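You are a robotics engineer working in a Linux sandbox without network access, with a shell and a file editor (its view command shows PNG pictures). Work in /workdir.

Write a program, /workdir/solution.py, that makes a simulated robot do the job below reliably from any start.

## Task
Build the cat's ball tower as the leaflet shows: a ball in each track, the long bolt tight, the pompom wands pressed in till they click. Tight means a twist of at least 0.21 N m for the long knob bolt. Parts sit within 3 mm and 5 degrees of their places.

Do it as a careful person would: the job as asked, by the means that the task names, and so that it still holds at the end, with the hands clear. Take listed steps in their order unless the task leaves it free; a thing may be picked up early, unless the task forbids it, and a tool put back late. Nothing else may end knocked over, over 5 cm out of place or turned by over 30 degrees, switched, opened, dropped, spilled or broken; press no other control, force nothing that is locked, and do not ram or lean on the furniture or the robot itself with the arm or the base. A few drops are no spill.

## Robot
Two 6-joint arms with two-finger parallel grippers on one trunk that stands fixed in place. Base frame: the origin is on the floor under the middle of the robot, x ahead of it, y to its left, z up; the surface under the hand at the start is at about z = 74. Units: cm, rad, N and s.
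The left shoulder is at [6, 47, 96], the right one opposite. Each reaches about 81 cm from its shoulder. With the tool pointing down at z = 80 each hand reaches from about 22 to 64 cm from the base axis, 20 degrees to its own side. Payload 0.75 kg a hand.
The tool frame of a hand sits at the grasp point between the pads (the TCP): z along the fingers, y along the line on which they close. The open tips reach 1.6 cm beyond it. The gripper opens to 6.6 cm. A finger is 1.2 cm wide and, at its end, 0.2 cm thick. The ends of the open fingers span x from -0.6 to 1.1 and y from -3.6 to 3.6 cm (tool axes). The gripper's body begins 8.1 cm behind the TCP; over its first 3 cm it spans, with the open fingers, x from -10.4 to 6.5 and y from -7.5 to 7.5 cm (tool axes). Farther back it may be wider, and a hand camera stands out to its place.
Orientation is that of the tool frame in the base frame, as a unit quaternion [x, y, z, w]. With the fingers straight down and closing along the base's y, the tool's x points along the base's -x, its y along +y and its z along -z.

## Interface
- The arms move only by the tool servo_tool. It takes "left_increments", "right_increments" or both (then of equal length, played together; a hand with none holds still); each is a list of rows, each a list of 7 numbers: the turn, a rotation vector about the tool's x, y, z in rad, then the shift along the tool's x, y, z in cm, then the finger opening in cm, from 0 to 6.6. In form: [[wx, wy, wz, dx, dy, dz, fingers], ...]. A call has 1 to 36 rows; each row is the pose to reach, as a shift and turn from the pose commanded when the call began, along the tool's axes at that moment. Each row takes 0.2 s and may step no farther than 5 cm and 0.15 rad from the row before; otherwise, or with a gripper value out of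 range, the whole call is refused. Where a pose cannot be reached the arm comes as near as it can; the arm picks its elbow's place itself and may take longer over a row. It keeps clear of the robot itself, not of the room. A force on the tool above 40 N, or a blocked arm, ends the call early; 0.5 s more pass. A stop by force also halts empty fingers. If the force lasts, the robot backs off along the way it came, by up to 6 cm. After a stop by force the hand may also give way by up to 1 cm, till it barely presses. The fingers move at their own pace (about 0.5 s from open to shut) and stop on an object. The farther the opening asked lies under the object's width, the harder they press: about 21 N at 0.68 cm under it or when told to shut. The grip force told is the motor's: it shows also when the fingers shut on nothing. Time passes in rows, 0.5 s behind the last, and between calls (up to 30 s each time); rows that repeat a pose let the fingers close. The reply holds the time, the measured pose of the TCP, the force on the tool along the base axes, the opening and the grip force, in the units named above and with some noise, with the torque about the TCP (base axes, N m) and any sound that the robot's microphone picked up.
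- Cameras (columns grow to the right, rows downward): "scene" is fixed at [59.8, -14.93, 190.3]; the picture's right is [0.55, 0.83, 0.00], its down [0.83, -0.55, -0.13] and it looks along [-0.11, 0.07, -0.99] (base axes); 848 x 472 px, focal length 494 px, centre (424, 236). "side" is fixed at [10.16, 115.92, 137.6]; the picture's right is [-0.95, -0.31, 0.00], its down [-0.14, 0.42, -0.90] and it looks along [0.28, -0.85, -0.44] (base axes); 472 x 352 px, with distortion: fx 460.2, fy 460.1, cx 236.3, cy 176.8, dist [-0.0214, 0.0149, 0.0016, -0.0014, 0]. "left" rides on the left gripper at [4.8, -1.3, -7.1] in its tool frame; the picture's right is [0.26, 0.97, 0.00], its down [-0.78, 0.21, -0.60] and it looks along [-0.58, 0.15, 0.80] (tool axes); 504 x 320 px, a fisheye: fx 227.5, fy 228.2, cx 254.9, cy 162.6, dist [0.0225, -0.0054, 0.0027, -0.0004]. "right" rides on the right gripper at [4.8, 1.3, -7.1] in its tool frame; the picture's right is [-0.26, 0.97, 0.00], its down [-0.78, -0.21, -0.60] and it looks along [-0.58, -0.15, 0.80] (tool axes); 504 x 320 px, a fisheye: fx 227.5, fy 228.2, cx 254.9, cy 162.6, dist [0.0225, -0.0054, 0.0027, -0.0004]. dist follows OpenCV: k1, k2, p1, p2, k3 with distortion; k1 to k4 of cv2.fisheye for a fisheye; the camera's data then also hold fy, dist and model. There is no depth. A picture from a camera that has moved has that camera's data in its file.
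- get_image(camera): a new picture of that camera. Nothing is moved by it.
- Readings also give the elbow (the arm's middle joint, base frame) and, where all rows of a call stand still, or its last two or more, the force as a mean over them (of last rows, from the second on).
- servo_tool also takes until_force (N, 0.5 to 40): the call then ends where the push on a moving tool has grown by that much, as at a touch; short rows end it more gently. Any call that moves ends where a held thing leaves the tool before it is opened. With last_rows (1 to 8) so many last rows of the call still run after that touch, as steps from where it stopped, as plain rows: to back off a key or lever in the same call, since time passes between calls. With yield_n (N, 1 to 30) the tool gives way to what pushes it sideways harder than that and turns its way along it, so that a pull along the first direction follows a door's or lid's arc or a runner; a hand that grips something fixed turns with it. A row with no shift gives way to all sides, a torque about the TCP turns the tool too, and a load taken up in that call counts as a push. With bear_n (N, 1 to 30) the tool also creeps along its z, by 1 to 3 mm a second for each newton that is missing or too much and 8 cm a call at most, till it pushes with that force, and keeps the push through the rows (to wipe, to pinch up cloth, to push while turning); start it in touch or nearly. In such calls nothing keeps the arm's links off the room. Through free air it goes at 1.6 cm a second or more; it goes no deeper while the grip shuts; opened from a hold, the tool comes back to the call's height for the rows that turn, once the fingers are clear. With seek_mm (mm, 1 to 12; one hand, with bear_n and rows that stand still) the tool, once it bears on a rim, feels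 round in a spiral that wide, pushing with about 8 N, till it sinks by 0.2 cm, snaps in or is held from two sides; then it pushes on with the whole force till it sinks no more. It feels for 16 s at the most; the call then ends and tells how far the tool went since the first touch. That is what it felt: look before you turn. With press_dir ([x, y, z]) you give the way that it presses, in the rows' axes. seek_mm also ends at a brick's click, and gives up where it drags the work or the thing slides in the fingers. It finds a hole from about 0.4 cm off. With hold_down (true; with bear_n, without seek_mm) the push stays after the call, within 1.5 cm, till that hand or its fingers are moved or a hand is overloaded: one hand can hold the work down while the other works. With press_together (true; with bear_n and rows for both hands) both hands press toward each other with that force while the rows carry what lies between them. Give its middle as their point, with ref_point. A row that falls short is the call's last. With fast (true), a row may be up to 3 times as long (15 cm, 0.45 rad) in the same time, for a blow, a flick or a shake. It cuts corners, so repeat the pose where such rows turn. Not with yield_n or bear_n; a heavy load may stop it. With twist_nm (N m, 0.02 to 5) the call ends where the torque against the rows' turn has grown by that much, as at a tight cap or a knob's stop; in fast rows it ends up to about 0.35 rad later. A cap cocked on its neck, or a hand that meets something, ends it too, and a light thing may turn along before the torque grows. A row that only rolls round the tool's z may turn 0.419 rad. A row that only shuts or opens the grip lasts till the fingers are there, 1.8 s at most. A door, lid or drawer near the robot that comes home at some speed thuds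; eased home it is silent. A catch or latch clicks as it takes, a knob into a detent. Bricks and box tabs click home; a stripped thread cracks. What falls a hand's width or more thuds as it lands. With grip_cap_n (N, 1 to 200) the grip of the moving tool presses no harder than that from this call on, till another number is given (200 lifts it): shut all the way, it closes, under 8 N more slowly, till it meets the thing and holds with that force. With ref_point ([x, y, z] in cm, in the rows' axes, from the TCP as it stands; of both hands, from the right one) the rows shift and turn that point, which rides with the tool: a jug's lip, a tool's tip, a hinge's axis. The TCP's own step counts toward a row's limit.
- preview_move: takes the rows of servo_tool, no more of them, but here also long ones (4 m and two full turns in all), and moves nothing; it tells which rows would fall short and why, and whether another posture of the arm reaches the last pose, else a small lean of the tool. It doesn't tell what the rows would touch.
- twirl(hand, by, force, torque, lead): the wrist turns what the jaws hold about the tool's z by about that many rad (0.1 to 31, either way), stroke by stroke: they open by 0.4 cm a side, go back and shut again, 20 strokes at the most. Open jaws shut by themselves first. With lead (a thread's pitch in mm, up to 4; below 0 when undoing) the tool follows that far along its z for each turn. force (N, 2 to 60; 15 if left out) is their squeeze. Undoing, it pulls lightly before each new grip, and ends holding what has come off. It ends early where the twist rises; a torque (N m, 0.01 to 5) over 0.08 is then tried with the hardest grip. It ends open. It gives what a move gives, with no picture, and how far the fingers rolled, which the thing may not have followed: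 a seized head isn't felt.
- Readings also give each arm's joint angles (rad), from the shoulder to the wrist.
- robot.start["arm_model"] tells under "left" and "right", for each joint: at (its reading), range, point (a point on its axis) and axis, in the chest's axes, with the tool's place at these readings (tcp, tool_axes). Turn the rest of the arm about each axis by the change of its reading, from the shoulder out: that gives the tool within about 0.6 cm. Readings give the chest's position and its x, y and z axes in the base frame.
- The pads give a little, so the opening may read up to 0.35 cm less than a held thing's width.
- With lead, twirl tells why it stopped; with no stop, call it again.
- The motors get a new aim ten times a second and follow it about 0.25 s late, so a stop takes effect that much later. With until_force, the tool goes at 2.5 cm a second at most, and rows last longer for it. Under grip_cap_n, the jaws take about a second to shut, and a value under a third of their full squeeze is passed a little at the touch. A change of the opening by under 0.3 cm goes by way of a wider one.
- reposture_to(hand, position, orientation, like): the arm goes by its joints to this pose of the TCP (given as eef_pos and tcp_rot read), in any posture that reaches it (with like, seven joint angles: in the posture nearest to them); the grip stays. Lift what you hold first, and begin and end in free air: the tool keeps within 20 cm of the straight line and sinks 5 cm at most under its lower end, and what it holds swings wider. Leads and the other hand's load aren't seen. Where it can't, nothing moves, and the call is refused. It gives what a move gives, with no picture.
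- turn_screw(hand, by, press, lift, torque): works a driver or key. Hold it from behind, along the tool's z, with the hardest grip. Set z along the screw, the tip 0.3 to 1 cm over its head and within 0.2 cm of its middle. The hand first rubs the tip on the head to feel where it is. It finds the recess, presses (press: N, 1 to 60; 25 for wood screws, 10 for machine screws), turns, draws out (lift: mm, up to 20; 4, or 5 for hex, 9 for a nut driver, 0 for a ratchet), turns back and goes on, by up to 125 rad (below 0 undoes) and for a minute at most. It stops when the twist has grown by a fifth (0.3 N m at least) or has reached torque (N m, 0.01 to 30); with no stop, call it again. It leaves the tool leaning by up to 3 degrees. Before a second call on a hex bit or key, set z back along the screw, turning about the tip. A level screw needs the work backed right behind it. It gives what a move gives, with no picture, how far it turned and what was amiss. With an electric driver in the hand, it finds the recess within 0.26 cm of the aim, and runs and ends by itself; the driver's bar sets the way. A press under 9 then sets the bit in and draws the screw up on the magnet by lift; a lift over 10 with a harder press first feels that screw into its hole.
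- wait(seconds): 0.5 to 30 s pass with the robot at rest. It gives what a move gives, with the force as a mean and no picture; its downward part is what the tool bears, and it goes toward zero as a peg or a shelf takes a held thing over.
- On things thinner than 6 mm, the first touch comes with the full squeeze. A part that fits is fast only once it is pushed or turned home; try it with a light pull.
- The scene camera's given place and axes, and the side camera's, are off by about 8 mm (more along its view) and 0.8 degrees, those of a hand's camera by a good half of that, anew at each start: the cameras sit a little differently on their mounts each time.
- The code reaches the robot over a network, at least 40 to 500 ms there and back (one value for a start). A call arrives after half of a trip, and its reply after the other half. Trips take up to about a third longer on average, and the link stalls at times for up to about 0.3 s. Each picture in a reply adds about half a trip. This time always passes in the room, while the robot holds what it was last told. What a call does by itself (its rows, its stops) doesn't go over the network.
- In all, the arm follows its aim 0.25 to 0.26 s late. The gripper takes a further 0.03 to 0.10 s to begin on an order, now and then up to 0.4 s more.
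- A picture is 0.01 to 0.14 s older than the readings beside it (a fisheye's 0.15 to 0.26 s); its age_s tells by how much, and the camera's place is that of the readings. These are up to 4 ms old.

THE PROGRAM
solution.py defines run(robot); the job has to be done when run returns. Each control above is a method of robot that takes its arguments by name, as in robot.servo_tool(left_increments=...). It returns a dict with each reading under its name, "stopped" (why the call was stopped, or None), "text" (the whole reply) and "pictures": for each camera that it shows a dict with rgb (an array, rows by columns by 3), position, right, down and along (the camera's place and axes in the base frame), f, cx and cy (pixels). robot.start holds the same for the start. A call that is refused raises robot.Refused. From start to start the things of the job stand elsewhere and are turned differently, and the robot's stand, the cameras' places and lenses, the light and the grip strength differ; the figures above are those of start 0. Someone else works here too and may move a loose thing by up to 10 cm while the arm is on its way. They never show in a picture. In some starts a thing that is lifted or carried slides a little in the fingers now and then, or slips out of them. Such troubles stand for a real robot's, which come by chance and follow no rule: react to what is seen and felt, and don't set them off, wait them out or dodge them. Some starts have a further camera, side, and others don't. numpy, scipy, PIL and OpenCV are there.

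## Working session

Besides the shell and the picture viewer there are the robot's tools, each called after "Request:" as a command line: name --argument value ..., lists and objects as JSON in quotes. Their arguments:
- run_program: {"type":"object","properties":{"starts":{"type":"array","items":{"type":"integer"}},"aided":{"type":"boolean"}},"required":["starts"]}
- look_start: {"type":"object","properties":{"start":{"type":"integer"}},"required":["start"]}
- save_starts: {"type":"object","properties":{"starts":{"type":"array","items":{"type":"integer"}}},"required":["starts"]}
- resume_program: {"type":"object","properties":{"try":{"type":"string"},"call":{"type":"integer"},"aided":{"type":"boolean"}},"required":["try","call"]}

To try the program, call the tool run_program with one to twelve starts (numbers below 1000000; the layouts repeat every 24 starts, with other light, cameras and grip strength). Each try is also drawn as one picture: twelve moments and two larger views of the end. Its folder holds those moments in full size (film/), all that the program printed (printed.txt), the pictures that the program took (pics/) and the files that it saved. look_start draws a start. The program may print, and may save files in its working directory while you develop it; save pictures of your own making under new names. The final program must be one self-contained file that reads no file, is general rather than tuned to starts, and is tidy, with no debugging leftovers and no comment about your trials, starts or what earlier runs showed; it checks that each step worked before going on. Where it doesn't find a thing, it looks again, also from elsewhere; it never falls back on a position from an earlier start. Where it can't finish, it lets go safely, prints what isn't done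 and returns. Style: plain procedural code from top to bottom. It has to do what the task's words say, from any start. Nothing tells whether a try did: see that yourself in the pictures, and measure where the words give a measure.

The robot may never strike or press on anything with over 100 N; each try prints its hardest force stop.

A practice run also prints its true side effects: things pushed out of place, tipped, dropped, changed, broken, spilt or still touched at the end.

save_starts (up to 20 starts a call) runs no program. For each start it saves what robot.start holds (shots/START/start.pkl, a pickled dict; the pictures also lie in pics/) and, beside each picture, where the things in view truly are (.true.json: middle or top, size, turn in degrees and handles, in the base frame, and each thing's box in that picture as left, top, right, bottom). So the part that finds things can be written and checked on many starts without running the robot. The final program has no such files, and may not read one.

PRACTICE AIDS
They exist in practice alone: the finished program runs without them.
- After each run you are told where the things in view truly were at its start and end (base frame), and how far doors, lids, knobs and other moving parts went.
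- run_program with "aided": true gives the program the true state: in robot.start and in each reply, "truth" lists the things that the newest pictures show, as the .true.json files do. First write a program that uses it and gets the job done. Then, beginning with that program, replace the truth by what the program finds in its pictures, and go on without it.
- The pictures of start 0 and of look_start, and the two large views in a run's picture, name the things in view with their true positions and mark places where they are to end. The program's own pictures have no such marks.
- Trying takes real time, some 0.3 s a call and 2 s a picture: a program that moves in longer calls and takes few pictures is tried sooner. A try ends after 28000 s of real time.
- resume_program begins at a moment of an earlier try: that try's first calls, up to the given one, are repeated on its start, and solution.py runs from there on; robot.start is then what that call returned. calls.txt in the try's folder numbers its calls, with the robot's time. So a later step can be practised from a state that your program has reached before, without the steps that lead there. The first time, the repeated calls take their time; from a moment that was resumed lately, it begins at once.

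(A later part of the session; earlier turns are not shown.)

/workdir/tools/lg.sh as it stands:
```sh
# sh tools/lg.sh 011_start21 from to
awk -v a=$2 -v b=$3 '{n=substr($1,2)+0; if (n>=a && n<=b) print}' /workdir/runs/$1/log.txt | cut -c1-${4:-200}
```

```bash
cd /workdir; sh tools/lg.sh 021_start184 493 617 220
```

```text
[493 795s] look 147 right
[493 795s]   fit tower q 0.87 [ 57.45 -15.35  76.93] axis [0. 0. 1.] [-0.05  0.17  0.02 -0.15  0.05 -0.32]
[493 795s]   tilt right [3.2  1.55 0.03]
[493 795s]   fit post q 0.81 [-1.25  2.12 11.56] axis [-0.03 -0.01  1.  ] [-0.05  0.04  0.06  0.29 -1.97 -0.03]
[493 795s]   fit post q 0.74 [-1.34  2.11 11.66] axis [-0.02 -0.    1.  ] [-0.14  0.03 -0.74  0.13 -1.11 -0.14]
[493 795s] seat post [-0.05  0.04  0.06] 0.05 2.01 0.81
[493 795s] STATE 12
[495 800s] look 148 scene
[495 800s]   fit tower q 0.86 [ 56.7  -16.84  78.04] axis [-0.01 -0.    1.  ] 
[495 800s] survey {'base': [], 'wide': [], 'narrow': [], 'roof': [93], 'ball': [85], 'wand': [93, 92, 90], 'bolt': [92], 'post': [73]} 2
[495 800s] pick post left [46.94 25.37 76.81] 5.61 lean 12.0 z 1.1 
[497 806s] look 149 left
[497 806s]   fit post q 0.5 [46.1  26.48 77.08] axis [-0.01  0.02  1.  ] [-0.59  0.85  0.27 -1.5  -0.64 -0.01]
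[497 806s]   fit post q 0.5 [46.1  26.48 77.08] axis [-0.01  0.02  1.  ] [-0.84  1.1   0.27 -1.5  -0.64 -0.01]
[497 806s] TROUBLE the post is not where it was seen 
[500 811s] look 150 scene
[500 811s]   fit tower q 0.86 [ 56.7  -16.84  78.04] axis [-0.01 -0.    1.  ] 
[500 811s] survey {'base': [], 'wide': [], 'narrow': [], 'roof': [93], 'ball': [84], 'wand': [93, 92, 91], 'bolt': [92], 'post': [74]} 2
[500 811s] pick post right [ 41.59 -50.79  76.82] 7.56 lean 12.0 z 0.8 
[502 818s] look 151 right
[502 818s]   fit post q 0.43 [ 43.16 -48.1   75.54] axis [-0.01  0.    1.  ] [ 0.32  1.2  -1.28 -0.21 -0.46 -0.01]
[502 818s]   fit post q 0.43 [ 43.16 -48.1   75.54] axis [-0.01  0.    1.  ] [ 1.57  2.7  -1.28 -0.21 -0.46 -0.01]
[502 818s]   fit post q 0.5 [ 42.41 -51.34  75.94] axis [ 0.04 -0.01  1.  ] [ 0.48 -0.15 -0.9   0.47  2.12 -0.01]
[502 818s] TROUBLE the post is not where it was seen 
[505 824s] look 152 scene
[505 824s]   fit tower q 0.86 [ 56.71 -16.84  78.03] axis [-0.01 -0.    1.  ] 
[505 824s] survey {'base': [], 'wide': [], 'narrow': [], 'roof': [93], 'ball': [84], 'wand': [93, 92, 91], 'bolt': [92], 'post': [76]} 2
[505 824s] pick post left [46.92 25.34 76.81] 11.83 lean 12.0 z 0.8 
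[507 831s] look 153 left
[507 831s]   fit post q 0.72 [45.99 24.5  77.04] axis [-0.08 -0.03  1.  ] [-0.43 -0.34  0.23  1.85 -4.55 -0.06]
[507 831s]   fit post q 0.72 [45.99 24.5  77.04] axis [-0.08 -0.03  1.  ] [-0.93 -0.84  0.23  1.85 -4.55 -0.06]
[509 834s] look 154 left
[509 834s]   fit post q 0.6 [45.84 23.93 76.89] axis [-0.1  -0.03  0.99] [-0.4  -0.32 -0.16 -0.09 -1.01 -0.17]
[509 834s]   fit post q 0.6 [45.84 23.93 76.89] axis [-0.1  -0.03  0.99] [-0.15 -0.57 -0.16 -0.09 -1.01 -0.17]
[510 836s] trim [-0.17 -0.22 -0.02  0.24  0.2  -0.29]
[511 836s] look 155 left
[511 836s]   fit post q 0.42 [45.81 23.84 76.36] axis [-0.09 -0.04  0.99] [-0.03 -0.09 -0.52  0.49  0.18  0.91]
[512 838s] trim [-0.04 -0.01  0.01 -0.04 -0.26 -0.09]
[513 838s] look 156 left
[513 838s]   fit post q 0.34 [45.97 23.86 75.77] axis [-0.09 -0.05  0.99] [ 0.16  0.02 -0.59  0.33  0.37  0.79]
[513 838s] trim [-0.04 -0.    0.01  0.07 -0.25 -0.04]
[515 841s] gap post 0.0
[516 842s] TROUBLE the fingers missed the post 
[520 851s] look 157 scene
[520 851s]   fit tower q 0.86 [ 56.16 -17.54  78.05] axis [-0.01 -0.    1.  ] 
[520 851s] survey {'base': [], 'wide': [], 'narrow': [], 'roof': [93], 'ball': [84], 'wand': [93, 92, 92], 'bolt': [92], 'post': [75]} 2
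[520 851s] pick post left [46.39 24.65 76.81] 18.04 lean 12.0 z 1.1 
[522 859s] look 158 left
[522 859s]   fit post q 0.76 [46.28 24.23 76.78] axis [-0.07 -0.05  1.  ] [-0.12 -0.17 -0.03  2.84 -4.17 -0.02]
[522 859s]   fit post q 0.76 [46.28 24.23 76.78] axis [-0.07 -0.05  1.  ] [-0.12 -0.42 -0.03  2.84 -4.17 -0.02]
[524 862s] look 159 left
[524 862s]   fit post q 0.64 [45.54 24.3  76.93] axis [-0.1  -0.05  0.99] [-0.73 -0.18  0.15 -0.28 -1.19 -0.31]
[524 862s]   fit post q 0.64 [45.54 24.3  76.93] axis [-0.1  -0.05  0.99] [-0.73  0.07  0.15 -0.28 -1.19 -0.31]
[525 864s] trim [-0.12 -0.1  -0.1   0.15  0.04 -0.07]
[526 864s] look 160 left
[526 864s]   fit post q 0.46 [45.32 24.21 76.56] axis [-0.11 -0.04  0.99] [-0.22 -0.08 -0.37 -0.37 -0.62 -1.04]
[527 866s] trim [ 0.16 -0.17  0.18 -0.36 -0.49 -0.1 ]
[528 866s] look 161 left
[528 866s]   fit post q 0.36 [45.29 24.22 75.99] axis [-0.11 -0.03  0.99] [-0.04  0.   -0.57 -0.41 -0.21 -0.87]
[528 866s] trim [ 0.16 -0.17  0.18 -0.3  -0.4  -0.09]
[529 867s] trim [-0.08  0.01  0.09  0.06  0.13 -0.14]
[531 870s] gap post 0.0
[532 871s] TROUBLE the fingers missed the post 
[536 879s] look 162 scene
[536 879s]   fit tower q 0.86 [ 55.74 -17.72  78.04] axis [-0.01 -0.    1.  ] 
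[536 879s] survey {'base': [], 'wide': [], 'narrow': [], 'roof': [93], 'ball': [84], 'wand': [93, 92, 91], 'bolt': [92], 'post': [73]} 1
[536 879s] pick post right [ 47.47 -58.07  76.83] 1.84 lean 31.0 z 0.8 
[538 887s] look 163 right
[538 887s]   fit post q 0.18 [ 49.27 -56.32  77.07] axis [0.01 0.02 1.  ] [ 0.8  -1.26  0.24 -1.    0.49 -0.  ]
[538 887s]   fit post q 0.18 [ 49.27 -56.32  77.07] axis [0.01 0.02 1.  ] [ 1.8   1.74  0.24 -1.    0.49 -0.  ]
[538 887s] TROUBLE the post is not where it was seen 
[541 894s] look 164 scene
[541 894s]   fit tower q 0.86 [ 55.74 -17.72  78.04] axis [-0.01 -0.    1.  ] 
[541 894s] survey {'base': [], 'wide': [], 'narrow': [], 'roof': [93], 'ball': [84], 'wand': [93, 92, 91], 'bolt': [92], 'post': [73]} 1
[541 894s] pick post right [ 40.62 -51.66  76.83] 14.7 lean 12.0 z 0.8 
[543 901s] look 165 right
[543 901s]   fit post q 0.34 [ 41.89 -48.51  76.71] axis [-0.02  0.04  1.  ] [-0.98  0.65 -0.11 -2.19 -0.85 -0.  ]
[543 901s]   fit post q 0.34 [ 41.89 -48.51  76.71] axis [-0.02  0.04  1.  ] [ 1.27  3.15 -0.11 -2.19 -0.85 -0.  ]
[543 901s]   fit post q 0.47 [ 42.42 -50.55  76.74] axis [ 0.01 -0.04  1.  ] [-0.05  0.01 -0.16  2.26  0.75 -0.01]
[543 901s] TROUBLE the post is not where it was seen 
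[547 909s] look 166 scene
[547 909s]   fit tower q 0.86 [ 55.74 -17.72  78.03] axis [-0.01 -0.    1.  ] 
[547 909s] survey {'base': [], 'wide': [], 'narrow': [], 'roof': [93], 'ball': [85], 'wand': [93, 92, 91], 'bolt': [92], 'post': [73]} 1
[547 909s] pick post right [ 47.46 -58.07  76.83] 8.17 lean 23.0 z 0.8 
[549 917s] look 167 right
[549 917s]   fit post q 0.31 [ 49.01 -56.53  77.47] axis [-0.01  0.02  1.  ] [ 0.3  -1.2   0.64 -1.39 -0.66 -0.01]
[549 917s]   fit post q 0.31 [ 49.01 -56.53  77.47] axis [-0.01  0.02  1.  ] [ 1.55  1.55  0.64 -1.39 -0.66 -0.01]
[549 917s]   fit post q 0.38 [ 49.96 -55.34  76.22] axis [-0.67 -0.73  0.13] [-0.56 -0.09  0.8  -5.45  5.11  1.83]
[549 917s]   fit post q 0.32 [ 48.25 -57.07  77.9 ] axis [-0.   -0.07  1.  ] [-0.68 -0.49  0.93  4.05 -0.19  0.01]
[549 917s] TROUBLE the post is not where it was seen 
[552 924s] look 168 scene
[552 924s]   fit tower q 0.86 [ 55.74 -17.72  78.04] axis [-0.01 -0.    1.  ] 
[552 924s] survey {'base': [], 'wide': [], 'narrow': [], 'roof': [93], 'ball': [83], 'wand': [93, 92, 91], 'bolt': [92], 'post': []} 2
[552 924s] pick post right [ 50.46 -24.92  88.37] -27.66 lean 23.0 z 0.8 
[554 931s] look 169 right
[554 931s]   fit post q 0.28 [ 51.3  -24.8   88.26] axis [-0.02 -0.02  1.  ] [ 0.09 -0.12 -0.11  1.11 -0.95  0.  ]
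[554 931s]   fit post q 0.28 [ 51.3  -24.8   88.26] axis [-0.02 -0.02  1.  ] [ 0.84  0.13 -0.11  1.11 -0.95  0.  ]
[554 931s]   fit post q 0.44 [ 50.87 -20.22  85.37] axis [ 0.66 -0.75  0.  ] [ 0.48  0.71 -1.09 -0.11 -0.01 -0.32]
[554 931s]   fit post q 0.28 [ 51.2  -24.87  88.42] axis [-0.04 -0.02  1.  ] [-0.01 -0.03  0.01  1.18 -2.32  0.  ]
[554 931s] TROUBLE the post is not where it was seen 
[556 935s] look 170 scene
[556 935s]   fit tower q 0.85 [ 55.74 -17.72  78.04] axis [-0.01 -0.    1.  ] 
[556 935s] survey {'base': [], 'wide': [], 'narrow': [], 'roof': [93], 'ball': [86], 'wand': [93, 92, 91], 'bolt': [92], 'post': [72]} 2
[556 935s] pick post left [45.98 24.5  76.81] 23.91 lean 12.0 z 0.8 
[558 942s] look 171 left
[558 942s]   fit post q 0.52 [45.65 24.37 77.04] axis [-0.01 -0.    1.  ] [-0.83 -0.38  0.23 -0.01 -0.43 -0.01]
[558 942s]   fit post q 0.52 [45.65 24.37 77.04] axis [-0.01 -0.    1.  ] [-0.33 -0.13  0.23 -0.01 -0.43 -0.01]
[558 942s] TROUBLE the post is not where it was seen 
[560 947s] look 172 scene
[560 947s]   fit tower q 0.86 [ 55.74 -17.72  78.04] axis [-0.01 -0.    1.  ] 
[560 947s] survey {'base': [], 'wide': [], 'narrow': [], 'roof': [93], 'ball': [84], 'wand': [93, 92, 91], 'bolt': [92], 'post': []} 2
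[561 947s] look 173 side
[563 956s] look 174 right
[563 956s] pick post right [ 40.92 -57.11  76.84] 1.98 lean 31.0 z 0.8 
[565 961s] look 175 right
[565 961s]   fit post q 0.26 [ 42.58 -54.53  79.09] axis [-0.02  0.01  1.  ] [ 0.41 -0.42  2.24 -0.41 -0.91 -0.02]
[565 961s]   fit post q 0.26 [ 42.58 -54.53  79.09] axis [-0.02  0.01  1.  ] [ 1.66  2.58  2.24 -0.41 -0.91 -0.02]
[565 961s]   fit post q 0.32 [ 40.67 -49.87  75.65] axis [-0.94 -0.35  0.03] [-0.52 -0.53  0.4  -0.81  1.85 -2.33]
[565 961s] TROUBLE the post is not where it was seen 
[567 967s] look 176 scene
[567 967s]   fit tower q 0.86 [ 55.74 -17.72  78.03] axis [-0.01 -0.    1.  ] 
[567 967s] survey {'base': [], 'wide': [], 'narrow': [], 'roof': [93], 'ball': [84], 'wand': [93, 92, 90], 'bolt': [92], 'post': [72]} 0
[567 967s] pick post right [ 47.46 -58.07  76.83] 13.95 lean 31.0 z 0.8 
[569 976s] look 177 right
[569 976s]   fit post q 0.24 [ 49.07 -56.41  77.22] axis [-0.02  0.02  1.  ] [ 0.61 -1.34  0.38 -1.08 -1.07 -0.02]
[569 976s]   fit post q 0.24 [ 49.07 -56.41  77.22] axis [-0.02  0.02  1.  ] [ 1.61  1.66  0.38 -1.08 -1.07 -0.02]
[569 976s] TROUBLE the post is not where it was seen 
[571 982s] look 178 scene
[571 982s]   fit tower q 0.85 [ 55.74 -17.72  78.04] axis [-0.01 -0.    1.  ] 
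[571 982s] survey {'base': [], 'wide': [], 'narrow': [], 'roof': [93], 'ball': [84], 'wand': [93, 92, 91], 'bolt': [92], 'post': []} 1
[572 982s] look 179 side
[572 982s] pick post right [ 68.92 -39.97  75.23] 12.11 lean 60.0 z 1.05 lying
[574 991s] look 180 right
[574 991s]   fit post q 0.2 [ 70.47 -36.75  75.03] axis [-0.82 -0.57  0.03] [ 0.05  0.22 -0.2  -1.03  1.51  2.12]
[574 991s]   fit post q 0.2 [ 70.47 -36.75  75.03] axis [-0.82 -0.57  0.03] [ 1.55  3.22 -0.2  -1.03  1.51  2.12]
[574 991s] TROUBLE the post is not where it was seen 
[576 997s] look 181 scene
[576 997s]   fit tower q 0.85 [ 55.74 -17.72  78.03] axis [-0.01 -0.    1.  ] 
[576 997s] survey {'base': [], 'wide': [], 'narrow': [], 'roof': [93], 'ball': [85], 'wand': [93, 92, 91], 'bolt': [92], 'post': []} 1
[576 997s] pick post right [ 54.2  -26.54  88.47] -27.77 lean 23.0 z 0.8 
[578 1004s] look 182 right
[578 1004s]   fit post q 0.45 [ 55.29 -23.61  88.58] axis [ 0.   -0.02  1.  ] [ 0.33 -0.08  0.11  1.35  0.21 -0.01]
[578 1004s]   fit post q 0.45 [ 55.29 -23.61  88.58] axis [ 0.   -0.02  1.  ] [ 1.08  2.92  0.11  1.35  0.21 -0.01]
[578 1004s]   fit post q 0.36 [ 51.09 -23.94  87.97] axis [-0.07 -0.06  1.  ] [-0.04 -0.05 -0.15  3.19 -3.85  0.  ]
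[578 1004s]   fit post q 0.33 [ 58.22 -24.07  88.03] axis [0.06 0.08 1.  ] [-0.58 -0.21 -0.54 -4.39  3.28  0.07]
[578 1004s] TROUBLE the post is not where it was seen 
[580 1009s] look 183 scene
[580 1009s]   fit tower q 0.85 [ 55.74 -17.72  78.04] axis [-0.01 -0.    1.  ] 
[580 1009s] survey {'base': [], 'wide': [], 'narrow': [], 'roof': [93], 'ball': [85], 'wand': [93, 92, 91], 'bolt': [92], 'post': [72]} 1
[580 1009s] pick post right [ 40.62 -51.67  76.82] 21.28 lean 12.0 z 0.8 
[582 1017s] look 184 right
[582 1017s]   fit post q 0.42 [ 42.26 -47.73  77.07] axis [-0.01  0.02  1.  ] [ 0.64  0.94  0.25 -1.05 -0.79  0.  ]
[582 1017s]   fit post q 0.42 [ 42.26 -47.73  77.07] axis [-0.01  0.02  1.  ] [ 1.64  3.94  0.25 -1.05 -0.79  0.  ]
[582 1017s]   fit post q 0.8 [ 38.8  -49.51  76.95] axis [-0.07 -0.04  1.  ] [-0.11 -0.01  0.13  1.78 -3.93 -0.04]
[582 1017s]   fit post q 0.45 [ 42.47 -47.65  76.63] axis [-0.    0.05  1.  ] [-0.02 -0.02 -0.2  -2.6  -0.26 -0.02]
[584 1022s] look 185 right
[584 1022s]   fit post q 0.64 [ 38.57 -49.34  77.22] axis [ 0.01 -0.07  1.  ] [-0.48  0.42  0.27  1.88  4.46  1.27]
[584 1022s]   fit post q 0.64 [ 38.57 -49.34  77.22] axis [ 0.01 -0.07  1.  ] [-0.23  0.17  0.27  1.88  4.46  1.27]
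[584 1022s]   fit post q 0.67 [ 38.59 -49.39  77.29] axis [ 0.02 -0.08  1.  ] [ 0.1  -0.22  0.14  4.39  1.39  0.02]
[585 1025s] trim [-0.16 -0.11 -0.06 -0.14  0.61 -0.1 ]
[586 1025s] look 186 right
[586 1025s]   fit post q 0.59 [ 38.79 -49.55  77.11] axis [ 0.03 -0.1   0.99] [ 0.2  -0.16 -0.19  1.    0.46  0.17]
[587 1027s] trim [-0.13 -0.17  0.09 -0.2   0.21 -0.44]
[588 1027s] look 187 right
[588 1027s]   fit post q 0.56 [ 38.85 -49.65  77.07] axis [ 0.02 -0.09  1.  ] [ 0.06 -0.11 -0.04 -0.2  -0.62 -0.86]
[588 1027s] trim [-0.08 -0.28  0.05 -0.4  -0.43 -1.23]
[589 1028s] trim [ 0.   -0.1   0.13 -0.08 -0.72 -1.05]
[590 1029s] trim [ 0.07  0.01  0.13  0.09 -1.29 -0.41]
[592 1032s] gap post 1.59
[594 1034s] look 188 right
[594 1034s]   fit post q 0.68 [ 38.67 -50.03  81.94] axis [ 0.11 -0.17  0.98] [ 0.12 -0.15 -0.09  5.14  3.7   0.05]
[594 1034s]   grip [-0.19  0.24  0.71] [-0.3   0.01 -0.95]
[594 1034s] placing 0.4
[594 1034s] route right 119 0.3
[596 1041s] look 189 right
[596 1041s]   fit post q 0.59 [ 55.51 -17.03  94.64] axis [-0.05 -0.05  1.  ] [-0.07 -0.1  -0.02  2.25 -2.18  0.  ]
[596 1041s]   grip [-0.32  0.36  0.7 ] [-0.25  0.   -0.97]
[596 1041s]   fit tower q 0.88 [ 57.52 -15.24  76.79] axis [-0.01 -0.02  1.  ] [ 0.98 -0.65 -0.01  1.11 -0.51  5.43]
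[596 1041s]   tilt right [2.06 2.02 0.  ]
[596 1041s]    part post foot [-1.89 -1.21 15.55] axis [-2.27 -1.26] yaw 33.68 F [9.7 5.4 3.1]
[598 1045s] trim [-0.13 -0.13 -0.4  -0.2   0.59  0.22]
[599 1046s] trim [ 0.12  0.01  0.08  0.25  0.09 -0.28]
[600 1046s] look 190 right
[600 1046s]   fit post q 0.62 [ 56.27 -17.74  89.52] axis [0.   0.03 1.  ] [ 0.05  0.06 -0.1  -1.63  0.09  0.02]
[600 1046s]   grip [-0.24  0.29  0.81] [-0.27  0.01 -0.96]
[600 1046s]   fit tower q 0.83 [ 57.21 -15.64  76.67] axis [ 0.01 -0.01  1.  ] [-0.15 -0.01 -0.08  0.57  0.33  0.23]
[600 1046s]   tilt right [ 1.49  1.68 -0.  ]
[600 1046s]    part post foot [-1.19 -1.97 10.52] axis [0.07 2.41] yaw 40.06 F [3.4 2.1 2.6]
[610 1055s] lower 1.1/9.7 1.0/7.8 0.7/5.1 0.3/4.0 0.1/3.0 1.1/3.2 0.8/1.9 1.2/1.6 0.3/1.4 1.1/0.8 0.6/0.1
[611 1055s] look 191 right
[611 1055s]   fit post q 0.64 [ 56.33 -17.92  88.46] axis [0.05 0.07 1.  ] [-0.02 -0.05 -0.1  -2.71  1.34  0.05]
[611 1055s]   grip [-0.25  0.28  0.93] [-0.32  0.01 -0.95]
[611 1055s]   fit tower q 0.76 [ 57.45 -15.7   76.73] axis [-0.02 -0.02  1.  ] [ 0.15  0.1   0.08  0.95 -1.05 -0.81]
[611 1055s]   tilt right [ 0.54  2.75 -0.03]
[611 1055s]    part post foot [-1.22 -2.13  9.45] axis [4.09 4.4 ] yaw 40.99 F [13.7  7.3 10.3]
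[611 1055s] threaded post 0
[616 1062s] look 192 right
[616 1062s]   fit tower q 0.59 [ 57.05 -16.08  76.67] axis [0.01 0.01 1.  ] [-0.14 -0.15 -0.02 -0.62  0.75 -0.92]
[616 1062s]   tilt right [ 1.16  1.98 -0.01]
[616 1062s]   fit post q 0.74 [-1.09 -2.13 11.63] axis [-0.06 -0.08  1.  ] [ 0.11 -0.05  0.13  4.58 -3.39  0.01]
[616 1062s]   fit post q 0.64 [-1.28 -2.34 12.15] axis [-0.06 -0.08  0.99] [-0.08 -0.26 -0.25  4.65 -3.53  0.  ]
[616 1062s] seat post [ 0.11 -0.05  0.13] 0.16 5.73 0.74
[616 1062s] STATE 13
```

```bash
cd /workdir && cat src/g_hand.py src/d_find.py
```

```text
# ---------------------------------------------------------------- taking parts

def see_shaft(cam, guess, span):
    """The bolt from close by: its shaft is sought across the picture, and then its knob along the shaft."""
    def scores(T, kind, shifts):
        return agreement(cam, T, part_model(kind), shifts) + match(cam, T, part_model(kind), shifts, 0.2)

    def best_shift(T, shifts, with_knob):
        shaft = scores(T, "shaft", shifts)
        total = shaft + 0.6 * np.maximum(scores(T, "knob", shifts), 0.5) if with_knob else shaft
        total = total - 0.1 * length((apply(T, nearest) + shifts - pivot) / [span, span, min(span, 1.0)]) ** 2
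        best = total.argmax()
        return shifted(T, shifts[best]), total[best] - 8 * length(step_to(guess, T)[3:]) ** 2, shaft[best] / 1.4

    nearest = np.clip(apply(inverse(guess), cam["T"][:3, 3])[2], -15, -4) * UP
    T, pivot = guess, apply(guess, nearest)
    across = unit(np.cross(guess[:3, 2], pivot - cam["T"][:3, 3]))
    axes = np.array([guess[:3, 2], np.cross(across, guess[:3, 2]), across])
    for reach, turns in ((span, np.linspace(-2, 2, 9) * (0.5 + span)), (0.2, np.linspace(-1, 1, 5))):
        sizes = np.array([[reach], [min(reach, 1)], [reach]]) * axes
        shifts = np.stack(np.meshgrid(0, np.linspace(-1, 1, 5), np.linspace(-1, 1, 61)), -1).reshape(-1, 3) @ sizes
        swung = [pose(apply(T, nearest), rot(turn * DEG * axes[1])) @ pose(-apply(T, nearest)) @ T for turn in turns]
        T = best_of(*(best_shift(each, shifts, False) for each in swung))[0]
        T, _, quality = best_shift(T, grid(1, 0.1) @ sizes, True)
    keep_fit(cam, "bolt", T, quality, guess)  # dev
    return T, quality


def see_part(cam, kind, guess, span, tilt=3 * DEG):
    """A part's pose near a guess, and how well it fits."""
    model = part_model(kind)
    spread = [span] * 3 + [tilt, tilt, max(tilt, 6 * DEG)]
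    best = fit(cam, guess, model, spread, reaches=(10, 6, 3, 2))
    if best[1] < 0.8 or span > 0.6:
        rough = search(cam, guess, model, span, max(span / 6, 0.1), np.linspace(-span, span, 7))
        best = best_of(best, fit(cam, rough, model, spread, guess, (10, 6, 3, 2)))
    if kind in LYING:
        rough = best[0] if best[1] > 0.5 else guess
        shifts = grid(0.6, 0.06, np.linspace(-0.6, 0.6, 5)) @ swing(UP, unit((rough - cam["T"])[:3, 3])).T
        rough = shifted(rough, shifts[agreement(cam, rough, model, shifts).argmax()])
        best = best_of(best, fit(cam, rough, model, spread, guess, (4, 3, 2)))
    keep_fit(cam, kind, *best, guess)  # dev
    return best


def locate(cam, thing):
    """Lays the map onto a close picture and finds the thing in it, also where it has been moved or has fallen."""
    kind, shifts = thing["kind"], grid(3, 0.25)
    near = [each for each in things("loose") + [top_disc()] if length(each["T"][:3, 3] - thing["T"][:3, 3]) < 18]
    votes = sum(match(cam, each["T"], lambda eye: outline(each["kind"], eye), shifts, 0.4) * (1 + (each is thing))
                for each in near)
    votes = ndimage.gaussian_filter(votes.reshape(25, 25), 1).ravel() - 0.03 * length(shifts)
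    guess = shifted(thing["T"], shifts[votes.argmax()])
    for built in things("built", kind):
        if kind in LYING and built["place"][2, 3] > top_disc()["place"][2, 3]:
            cover_part(cam, kind, shifted(built["T"], shifts[votes.argmax()]), 6)
    if kind in DISCS:
        T, quality = fit_disc(cam, guess, kind, 2)
    else:
        T, quality = see_shaft(cam, thing["T"], 3.0) if kind == "bolt" else see_part(cam, kind, guess, 1.0)
    keep_fit(cam, kind, T, quality, thing["T"])  # dev
    if quality < 0.7 and kind not in DISCS:
        reach = 8 if kind == "wand" else 3
        others = loose_in(cam, kind, around(guess[:3, 3], reach))
        for found in [each for each in others if length((each["T"] - guess)[:3, 3]) < 2 * reach][:2]:
            T, quality = best_of((T, quality), see_part(cam, kind, found["T"], 1.0, 8 * DEG))
    if quality < 0.55:
        raise Trouble(f"the {kind} is not where it was seen")
    shift_map(T[:3, 3] - thing["T"][:3, 3] if length((T - guess)[:2, 3]) < 1.2 else shifts[votes.argmax()])
    thing["T"] = T


def close_in(robot, hand, kind, T, grasp, backs):
    """Goes in along the fingers onto a grasp, looking at each of these distances. Gives the part's pose."""
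    for back in backs:
        settle(robot, hand, drawn_back(T @ grasp, back), within=0.4, speed=2.0)
        cam = look(robot, hand)
        seen, quality = see_shaft(cam, T, 0.75) if kind == "bolt" else see_part(cam, kind, T, 0.5, 1.5 * DEG)
        if quality > 0.4:
            T = seen
        elif back:
            raise Trouble(f"the {kind} has gone from under the hand")
    goals = np.array([drawn_back(stretched(hand, T @ grasp, 3 * DEG), back) for back in np.linspace(0, 0.4, 9)])
    goal = goals[np.maximum(joints(hand, goals)[:, 1], HIGHEST[1]).argmin()]
    adjust(robot, hand, goal)
    beyond_tips = kind == "ball" and (inverse(ARMS[hand]["tool"]) @ T)[2, 3] > FINGER[0, 0] + 0.2
    wedged = kind == "post" and lies({"kind": kind, "T": T}) and not ARMS[other(hand)]["load"]
    if beyond_tips or length(miss_at(hand, goal, PINCH)[:3]) > (0.8 if kind == "ball" or wedged else 0.5):
        raise Trouble(f"the fingers do not get to the {kind}")
    return T


def take_hold(robot, hand, kind, T):
    """Shuts the fingers on a part. Gives its pose in the tool's frame."""
    arm = ARMS[hand]
    grip = inverse(arm["tool"]) @ T
    fingers(robot, hand, WIDTHS[kind] + 0.5)
    fingers(robot, hand, 0)
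    note("gap", kind, arm["gap"])  # dev
    if not max(WIDTHS[kind] - 0.45, 0.1) < arm["gap"] < WIDTHS[kind] + 0.35:
        fingers(robot, hand, WIDTHS[kind] + 1.5)
        raise Trouble(f"the fingers missed the {kind}")
    return grip @ FLIP if kind == "post" and apply(inverse(grip), PINCH)[2] < 0 else grip


def see_rod(cam, kind, tool, grip, span=0.64):
    """A slim part between the fingers, where it can only have slid and swung."""
    def score(turn):
        T = tool @ pose(PINCH, rot_y(turn * DEG)) @ pose(-PINCH) @ grip
        scores = agreement(cam, T, model, shifts) - 0.025 * length(shifts) / span - 0.001 * abs(turn)
        return shifted(T, shifts[scores.argmax()]), scores.max()

    model, shifts = part_model("thread" if kind == "bolt" else kind), grid(span, 0.08)[:, [0, 2, 1]] @ tool[:3, :3].T
    grip = pose(grip[:3, 3] * [1, 0, 1], swing(grip[:3, 2], unit(grip[:3, 2] * [1, 0, 1])) @ grip[:3, :3])
    axes, skew = np.kron(np.eye(2), tool[:3, :3]), (0.1 if kind == "bolt" else 1.5) * DEG
    spread = axes / np.array([0.3, 0.02, 0.3, skew, 4 * DEG, skew]) ** 2 @ axes.T
    best = (None, -1)
    for turns in (np.linspace(-8, 8, 25 if kind == "bolt" else 5), range(-60, 61, 5)):
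        if best[1] < 0.65:
            best = best_of(best, fit(cam, best_of(*map(score, turns))[0], model, spread, reaches=(4, 3, 2)))
    keep_fit(cam, kind, *best, tool @ grip)  # dev
    return best


def see_load(cam, hand, span=0.4):
    """Measures anew how a part sits in the fingers; for the shiny bolt one camera is not enough."""
    arm, load = ARMS[hand], ARMS[hand]["load"]
    if load["kind"] == "bolt":
        return 0.0
    if load["kind"] in LYING:
        T, quality = see_rod(cam, load["kind"], arm["tool"], load["grip"])
    else:
        T, quality = see_part(cam, load["kind"], arm["tool"] @ load["grip"], span)
        for turn in (0, -12, 12, -25, 25, -40, 40):
            if quality < 0.6:
                guess = arm["tool"] @ pose(PINCH, rot_y(turn * DEG)) @ pose(-PINCH) @ load["grip"]
                T, quality = best_of((T, quality), see_part(cam, load["kind"], guess, 1.0, 8 * DEG))
    if quality > 0.4:
        load["grip"] = inverse(arm["tool"]) @ T
    note("  grip", apply(inverse(load["grip"]), PINCH), load["grip"][:3, 2])  # dev
    return quality


def on_tower(T):
    return length((T - WORLD["tower"])[:2, 3]) < SHAPES["base"][0][0]


def cheapest_way(thing, costs, grown=False):
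    """The cost, grasp and hand for taking a loose thing, now or once the tower has grown."""
    present = WORLD["things"]
    WORLD["things"] = present + [{"kind": "tower", "state": "fixed", "T": WORLD["tower"]}] * grown
    ways = [best_grasp(hand, thing, costs, 2 * failures_at(thing)) + (hand,) for hand in HANDS]
    WORLD["things"] = present
    return min(ways, key=lambda way: way[0])


def rank(thing, costs):
    """How late a loose thing is best taken, with the hand and grasp; early if the growing tower would get in the way."""
    cost, grasp, hand = cheapest_way(thing, costs)
    distance = length((thing["T"] - WORLD["tower"])[:2, 3])
    now = later = min(cost, 100)
    if thing["kind"] in ("post", "ball") and distance < 30:
        later = min(cheapest_way(thing, costs, True)[0], 100)
    if thing["kind"] == "post" and distance < 17:
        now = min(now, 25)
    if thing["kind"] == "ball":
        turn = -(now + later) / 10 + 30 * (failures_at(thing) > 3)
    else:
        turn = now - 1.5 * np.clip(later - now, 0, 25) + (1.5 if later > now + 25 else 6) * failures_at(thing)
    note("  rank", thing["T"][:3, 3], hand, cost, later) if now > 15 else 0  # dev
    turn -= 8 * thing["score"] + 30 * on_tower(thing["T"]) * (failures_at(thing) < 2)
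    return turn, hand, thing, grasp if np.isfinite(cost) else None


def pick_up(robot, kind, costs):
    """Takes the handiest loose part of a kind off the table. Gives the hand."""
    if not things("loose", kind):
        hunt(robot, kind)
    _, hand, thing, grasp = min((rank(thing, costs) for thing in things("loose", kind)), key=lambda choice: choice[0])
    note("pick", kind, hand, thing["T"][:3, 3], _ + 8 * thing["score"], "lean", *([] if grasp is None else [np.arccos(-grasp[2, 2]) / DEG, "z", apply(grasp, PINCH)[2]]), "lying" * int(thing["T"][2, 2] < .5))  # dev
    chance = 2 * failures_at(thing)
    for record in ("failures", "absences"):
        WORLD[record].append((kind, thing["T"][:3, 3]))
    if grasp is not None:
        park(robot, other(hand))
        ARMS[hand]["opening"] = 6.6
        travel(robot, hand, drawn_back(thing["T"] @ grasp, 11 if kind == "wand" else 9))
        cam = look(robot, hand)
    else:
        hand = nearest_hand(thing["T"][:3, 3])
        cam = look_down(robot, hand, thing["T"][:3, 3], 9, 45)
    if cam is None:
        raise Trouble(f"no hand can get at a {kind}")
    arm = ARMS[hand]
    locate(cam, thing)
    WORLD["absences"].pop()
    lying = kind != "bolt" and lies(thing)
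    if lying:
        WORLD["things"] += [{"kind": "cup", "state": "fixed", "T": T} for T in spot_cups(cam, underside(kind, thing["T"]))]
    cost, grasp = best_grasp(hand, thing, costs, chance, arm["tool"])
    if lying: note("cups", len(things("fixed", "cup")), cost, apply(grasp, PINCH)[2])  # dev
    if not np.isfinite(cost):
        raise Trouble(f"the {hand} hand cannot get at the {kind}")
    for _ in range(2):
        ready = drawn_back(thing["T"] @ grasp, 10)
        if length(step_to(arm["tool"], ready) * [1, 1, 1, 15, 15, 15]) > 4:
            travel(robot, hand, ready)
            locate(look(robot, hand), thing)
            cost, better = best_grasp(hand, thing, costs, 0, arm["tool"])
            grasp = better if kind == "ball" and np.isfinite(cost) else grasp
    if kind == "ball" and length(apply(grasp, PINCH)) > 1:
        raise Trouble(f"the ball lies beyond the {hand} hand's reach")
    room = room_for(hand, (thing["T"] @ grasp)[None], WIDTHS[kind] + 1.0, skip=thing)[0]
    arm["opening"] = WIDTHS[kind] + (0.7 if chance else 0.9 if lying else 1.0 + float(np.clip(room - 0.3, 0, 1.3)))
    if kind == "bolt":
        close_in(robot, hand, kind, thing["T"], drawn_back(grasp, 1.5), (2.5, 0))
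        touch_down(robot, hand, 2.5)
        T = arm["tool"] @ inverse(grasp)
    else:
        T = close_in(robot, hand, kind, thing["T"], grasp, (3,) if kind == "ball" else (3.5, 0))
    thing["grip"] = take_hold(robot, hand, kind, T)
    thing["state"], arm["load"] = "held", thing
    if not on_tower(T):
        WORLD["free places"].append((kind, underside(kind, T)))
    glide(robot, hand, raised(arm["tool"], 5), 1.8)
    if see_load(look(robot, hand), hand, 1.0 if kind in HUB else 0.4) < 0.35 and kind in ("post", "wand"):
        glide(robot, hand, raised(arm["tool"], -5), 1.8, free=False)
        let_go(robot, hand)
        raise Trouble(f"what the hand took does not look like a {kind}")
    WORLD["failures"].pop()
    return hand


def let_go(robot, hand, back=5.0):
    arm = ARMS[hand]
    thing, arm["load"] = arm["load"], None
    fingers(robot, hand, WIDTHS[thing["kind"]] + 0.9)
    glide(robot, hand, drawn_back(arm["tool"], back), 1.8)


def resting_place(hand, load, costs=None):
    """The cost and the tool's pose for putting a part down, best where a disc has lain or else on bare wood.

    With the costs of fitting the part, it also counts how easy it will be to take again.
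    """
    kind, grip, area = load["kind"], load["grip"], WORLD["area"]
    roomy = HUB if kind == "bolt" else DISCS
    turns = np.array([pose(R=aim(heading, lean * DEG)) for heading in HEADINGS for lean in range(-45, 50, 6)])
    slant = np.arccos(np.clip((turns @ grip)[:, 2, 2], -1, 1))
    standing, lying = slant + {"bolt": 1, "wand": 0.3}.get(kind, 0), np.abs(slant - np.pi / 2) + 9 * (kind in DISCS)
    unrest = np.minimum(standing, lying) * (kind != "ball")
    turns = np.array([shifted(turn, -underside(kind, turn @ grip)) for turn in turns])
    points = top_view(WORLD["view"], WORLD["view"]["free"], area + [6, -4, 5, -5], BOARD, 2.0)[1].reshape(-1, 3)
    known = [(place, 10 * (was not in roomy)) for was, place in WORLD["free places"] if was == kind != "bolt" or was in roomy]
    places = np.array([place for place, _ in known] + list(points[np.argsort(-bare_room(WORLD["view"], area, points))[:120]]))
    tools = np.array([pose(place) @ turns for place in places])
    spheres = placed(tools @ grip, part_spheres(kind)[::-4])
    room = (bare_room(WORLD["view"], area, spheres) - spheres[..., 3]).min(-1)
    cost = np.interp(room, (-0.5, 0.5, 1.5, 4), (60, 30, 17, 11))
    cost[:len(known)] = np.reshape([doubt for _, doubt in known], (-1, 1))
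    tools, cost = tools.reshape(-1, 4, 4), (cost + 25 * unrest).ravel()
    likely = np.argsort(cost + strain(hand, pose(4 * UP) @ tools))[:1500]
    tools, cost = tools[likely], cost[likely]
    cost += effort(hand, pose(2 * UP) @ tools, WIDTHS[kind] + 1, rises=(4,), backs=(3,), load=load, wary=True)
    if costs and kind in LYING:
        for k in np.argsort(cost)[:90:2]:
            cost[k] += min(cheapest_way(dict(load, T=tools[k] @ grip), costs, kind == "bolt")[0], 50) - 50
    return cost.min(), tools[cost.argmin()]


def set_down(robot, hand, costs=None):
    cost, tool = resting_place(hand, ARMS[hand]["load"], costs)
    if not np.isfinite(cost):
        raise Trouble(f"the {hand} hand reaches no place to put its part down")
    note("set down", cost, tool[:3, 3])  # dev
    travel(robot, hand, raised(tool, 4))
    glide(robot, hand, tool, 1.2, free=False)
    let_go(robot, hand)


def see_offer(cam, kind, guess):
    """A part that the other hand holds out, where the two arms' readings may disagree by several cm."""
    if kind in DISCS:
        return best_of(fit_disc(cam, guess, kind, 4), see_part(cam, kind, guess, 2.4, 5 * DEG))
    shifts = grid(6.6, 0.3, np.linspace(-4, 4, 5)) @ swing(UP, unit((guess - cam["T"])[:3, 3])).T
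    inner = ndimage.minimum_filter(cam["free"], 31, mode="constant")
    shifts = shifts[(length(shifts) < 7) & (sample(inner, project(cam, guess[:3, 3] + shifts)) > 0.5)]
    scores, found = match(cam, guess, part_model(kind), shifts, 0.3) - 0.03 * length(shifts), [see_part(cam, kind, guess, 1.2)]
    for _ in range(3):
        shift = shifts[scores.argmax()]
        scores[length(shifts - shift) < 1.4] = -1
        found.append(see_part(cam, kind, shifted(guess, shift), 0.8, 6 * DEG))
    return max(found, key=lambda each: each[1] - 0.03 * length((each[0] - guess)[:3, 3]))


def hand_over(robot, giver, tool, grasp):
    """Passes a part to the other hand, and gives that hand."""
    taker, thing = other(giver), ARMS[giver]["load"]
    kind = thing["kind"]
    travel(robot, giver, tool)
    see_load(look(robot, giver), giver)
    T = ARMS[giver]["tool"] @ thing["grip"]
    ARMS[taker]["opening"] = 6.6
    travel(robot, taker, drawn_back(T @ grasp, 8))
    T, quality = see_offer(look(robot, taker), kind, T)
    if quality < 0.45:
        raise Trouble(f"the {taker} hand does not see the {kind} held out to it")
    if from_top_disc(T @ grasp, ARMS[taker].get("tower", WORLD["tower"])) < 1.5:
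        raise Trouble("the hands meet too near the tower")
    ARMS[taker]["opening"] = WIDTHS[kind] + (1.8 if kind == "post" else 2.8)
    T = close_in(robot, taker, kind, T, drawn_back(grasp, -1.0 if kind == "bolt" else 0), (5, 2.5, 0))
    thing["grip"] = take_hold(robot, taker, kind, T)
    ARMS[taker]["load"] = thing
    let_go(robot, giver)
    see_load(look(robot, taker), taker, 1.0 if kind in HUB else 0.4)
    return taker


def best_placing(hand, poses):
    """Of these poses in the tower's frame, the one that suits the part as it is held; None if none does."""
    load = ARMS[hand]["load"]
    cost = placing_effort(hand, load["kind"], poses, inverse(load["grip"]))
    note("placing", cost.min())  # dev
    return poses[cost.argmin()] if np.isfinite(cost.min()) else None


def sits_well(kind, grip):
    """Whether a part is held so that the hand's camera sees its lower end on the way into a hole."""
    if kind == "bolt":
        return grip[2, 2] < -0.15 and grip[0, 2] < 0 and apply(inverse(grip), PINCH)[2] < -13.3
    return kind not in LYING or grip[2, 2] < -0.55 and grip[0, 2] < 0.1


def fetch(robot, kind, place):
    """Gets a part into a hand that can fit it. Gives the hand and the part's pose to be in the tower's frame."""
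    costs = fitting_costs(kind, place)
    hand = loaded_hand() or pick_up(robot, kind, costs)
    if ARMS[hand]["load"]["kind"] != kind:
        raise Trouble(f"the {hand} hand still holds another part")
    for _ in range(4):
        park(robot, other(hand))
        grip = ARMS[hand]["load"]["grip"]
        goal = best_placing(hand, placings(kind, place, grip)) if sits_well(kind, grip) else None
        if goal is not None:
            return hand, goal
        keeps = kind == "wand" or kind == "bolt" and np.isfinite(costs[hand].min())
        meeting = None if keeps else plan_meeting(hand, costs)
        if meeting is None:
            break
        hand = hand_over(robot, hand, *meeting)
    set_down(robot, hand, costs)
    raise Trouble(f"the {kind} does not come to sit well in a hand")


# ---------------------------------------------------------------- finding things

# What stands out on each thing: its cue, its radius, its place on the thing's axis and how much it has to stand out.
MARKS = {"ball": ("red", BALL, 0, 0.25), "wand": ("pink", POMPOM, POMPOM_HEIGHT, 0.35), "bolt": ("dark", 1.2, 0, 0.25),
         "post": ("white", 1.0, 0, 0.2)}
LYING = {"post": (0.8, 0.0), "wand": (1.25, 4 * DEG), "bolt": (1.5, 4 * DEG)}


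def top_view(cam, image, area, z, step):
    """A picture laid out on a level plane, and where each of its pixels lies."""
    x, y = np.meshgrid(np.arange(area[0], area[1], step), np.arange(area[2], area[3], step), indexing="ij")
    points = np.stack([x, y, np.full_like(x, z)], -1)
    return sample(image, project(cam, points)), points


def around(centre, reach):
    return np.array([centre[0] - reach, centre[0] + reach, centre[1] - reach, centre[1] + reach])


def inside(area, point):
    return area[0] <= point[0] <= area[1] and area[2] <= point[1] <= area[3]


def peaks(cam, kind, area, z):
    """The places at this height where a patch of the size of a thing's mark stands out, the clearest first."""
    name, radius, _, least = MARKS[kind]
    padded = area + 2 * radius * np.array([-1, 1, -1, 1])
    view, points = top_view(cam, np.dstack([cue(cam, name) * cam["free"], cam["free"]]), padded, z, radius / 4)
    near, far = (cv2.GaussianBlur(view, (0, 0), sigma) for sigma in (2.0, 5.0))
    contrast = (near[..., 0] - near[..., 1] * far[..., 0] / (far[..., 1] + 1e-6)) / np.maximum(near[..., 1], 0.8)
    top = (contrast > least) & (contrast == ndimage.maximum_filter(contrast, 7))
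    return [point for point in points[top][np.argsort(-contrast[top])] if inside(area, point)]


def resting_poses(cam, kind, pixel, ground):
    """The ways in which a thing may rest with its mark on this pixel: one list standing and one lying."""
    mark = MARKS[kind][2] * UP
    ways = []
    if kind != "bolt":
        ways.append([pose(at_height(cam, pixel, ground - SHAPES[kind][0][1] + mark[2]) - mark)])
    if kind in LYING:
        height, slope = LYING[kind]
        point = at_height(cam, pixel, ground + height)
        turns = [rot_z(heading) @ rot_y(slope - np.pi / 2) for heading in streaks(cam, kind, point)]
        ways.append([pose(point - R @ mark, R) for R in turns])
    return ways


def streaks(cam, kind, point):
    """The two headings along which a lying thing most likely stretches from its mark."""
    name, width, along = {"post": ("white", 1.3, np.linspace(-1.8, 1.8, 7)), "wand": ("white", 1.3, np.linspace(4.8, 7.4, 7)),
                          "bolt": ("steel", 0.75, np.linspace(2, 17, 31))}[kind]
    headings = np.arange(0, 360, 1.5) * DEG
    line = point + (level(headings) - LYING[kind][1] * UP)[:, None] * along[:, None]
    pixels = project(cam, line + width / 3 * np.arange(-5, 6)[:, None, None, None] * level(headings + np.pi / 2)[:, None])
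    values, free = sample(cue(cam, name), pixels), sample(cam["free"], pixels).min(0) > 0.99
    ridge = (np.clip(values[3:8] - np.maximum(values[:5], values[6:]), -0.5, 1.2) * free).mean(2).max(0)
    ridge[ridge < ndimage.maximum_filter1d(ridge, 21, mode="wrap")] = -1
    return headings[np.argsort(-ridge)[:1 if kind == "post" else 2]]


def size_up(cam, kind, pixel, ground):
    """The best resting pose for a thing whose mark shows at this pixel, and how well it fits."""
    def model(eye):
        return outline(kind, eye)

    best = (-1.0, None)
    for poses in resting_poses(cam, kind, pixel, ground):
        for rough in poses:
            tilt = 0.02 if rough[2, 2] < 0.5 else 0.01
            T, quality = fit(cam, search(cam, rough, model, 0.8, 0.2), model, [2, 2, 0.4, tilt, tilt, 0.2], rough, (4, 2), 0)
            best = max(best, ((quality + match(cam, T, model, np.zeros((1, 3)), 0.3)[0]) / 2, T), key=lambda b: b[0])
    return best


def spot_disc(cam, kind, area, z):
    def rings(eye):
        return outline(kind, eye)

    places = top_view(cam, cam["free"], area, z, 0.9)[1].reshape(-1, 3)
    middle = places.mean(0)
    rough = pose(places[match(cam, pose(middle), lambda eye: rings(eye)[:2], places - middle, 0.8).argmax()])
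    T, quality = fit(cam, search(cam, rough, rings, 1.5, 0.3), rings, [3, 3, 0.4, 0.02, 0.02, 0.1], None, (6, 4, 2), 0)
    return [((quality + match(cam, T, rings, np.zeros((1, 3)), 0.3)[0]) / 2, turn_to_holes(cam, T, kind)[0])]


def spot(cam, kind, area, ground=GROUND):
    """All that looks like this kind of thing in a picture: pairs of score and pose, the best first."""
    if kind in DISCS:
        return spot_disc(cam, kind, area, ground - SHAPES[kind][0][1])
    places = peaks(cam, kind, area, ground + (1.5 if kind == "bolt" else MARKS[kind][2] - SHAPES[kind][0][1]))
    seen = [size_up(cam, kind, project(cam, place), ground) for place in places[:25]]
    found = []
    for score, T in sorted(seen, key=lambda pair: -pair[0]):
        if score > 0.15 and all(length(T[:3, 3] - known[:3, 3]) > 1.6 for _, known in found):
            found.append((score, T))
    return found


def spot_bores(cam, area, z):
    """Pale wooden rings round a dark bore, as on top of the trays' holders, taken to lie at this height; the clearest first."""
    def on_ring(image, radius, percent):
        ring = np.abs(np.hypot(*np.indices((2 * radius + 1,) * 2) - radius) - radius) < 0.5
        return ndimage.percentile_filter(image, percent, footprint=ring)

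    view, points = top_view(cam, np.dstack([cam["rgb"], cam["free"]]), area, z, 0.2)
    r, g, b, free = np.moveaxis(view, -1, 0)
    bright = np.log(r + g + b + 25)
    rim = on_ring(bright * ((free > 0.99) & (g > 0.62 * r) & (g < 1.08 * r) & (b > 0.3 * r) & (b < 0.97 * g)), 3, 25)
    depth = np.minimum(rim - bright, 2 * (rim - on_ring(bright, 8, 40))) * (free > 0.99)
    top = (depth > 0.28) & (depth == ndimage.maximum_filter(depth, 9))
    return points[top][np.argsort(-depth[top])]


def spot_cups(cam, ground):
    """The trays' low holders round a point on the ground, in a close picture."""
    T, shifts = pose(ground - SHAPES["cup"][0][1] * UP), grid(5.4, 0.12)
    scores = ndimage.gaussian_filter(match(cam, T, lambda eye: outline("cup", eye), shifts, 0.2).reshape(91, 91), 0.7)
    return [shifted(T, shift) for shift in shifts[((scores > 0.6) & (scores == ndimage.maximum_filter(scores, 15))).ravel()]]


def spot_leaflet(cam, base):
    """The leaflet's foot: the near side of the large white sheet beyond the base."""
    view, points = top_view(cam, cam["rgb"], around(base + [24, 0, 0], 12) + [0, 0, -20, 20], TABLE, 0.5)
    paper = (view.min(2) > 0.7 * view.max(2)) & (view.min(2) > 70)
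    labels, count = ndimage.label(ndimage.binary_opening(ndimage.binary_closing(paper), iterations=2))
    if not count:
        return None
    sheet = points[np.isin(labels, np.flatnonzero(np.bincount(labels.ravel())[1:] > 80) + 1)]
    return np.array([np.percentile(sheet[:, 0], 2), np.median(sheet[:, 1]), TABLE]) if len(sheet) else None


def bare_room(cam, area, points):
    """How far these points on the table lie from anything that does not look like plain wood."""
    light = np.log(cv2.GaussianBlur(cam["rgb"], (0, 0), 1.2) + 25)
    red, green, blue = np.moveaxis(light, -1, 0)
    change = np.hypot(*(length(np.gradient(light, axis=axis)) for axis in (0, 1)))
    plain = (change < 0.075) & (red > green - 0.01) & (red < green + 0.65) & (green > blue + 0.12) & (cam["free"] > 0.5)
    plain = top_view(cam, ndimage.minimum_filter(plain, 2).astype(np.float32), area, BOARD, 0.5)[0] > 0.5
    room = 0.5 * ndimage.distance_transform_edt(np.pad(plain, 1))
    return ndimage.map_coordinates(room, np.moveaxis((points[..., :2] - area[[0, 2]]) / 0.5 + 1, -1, 0), order=1)
```

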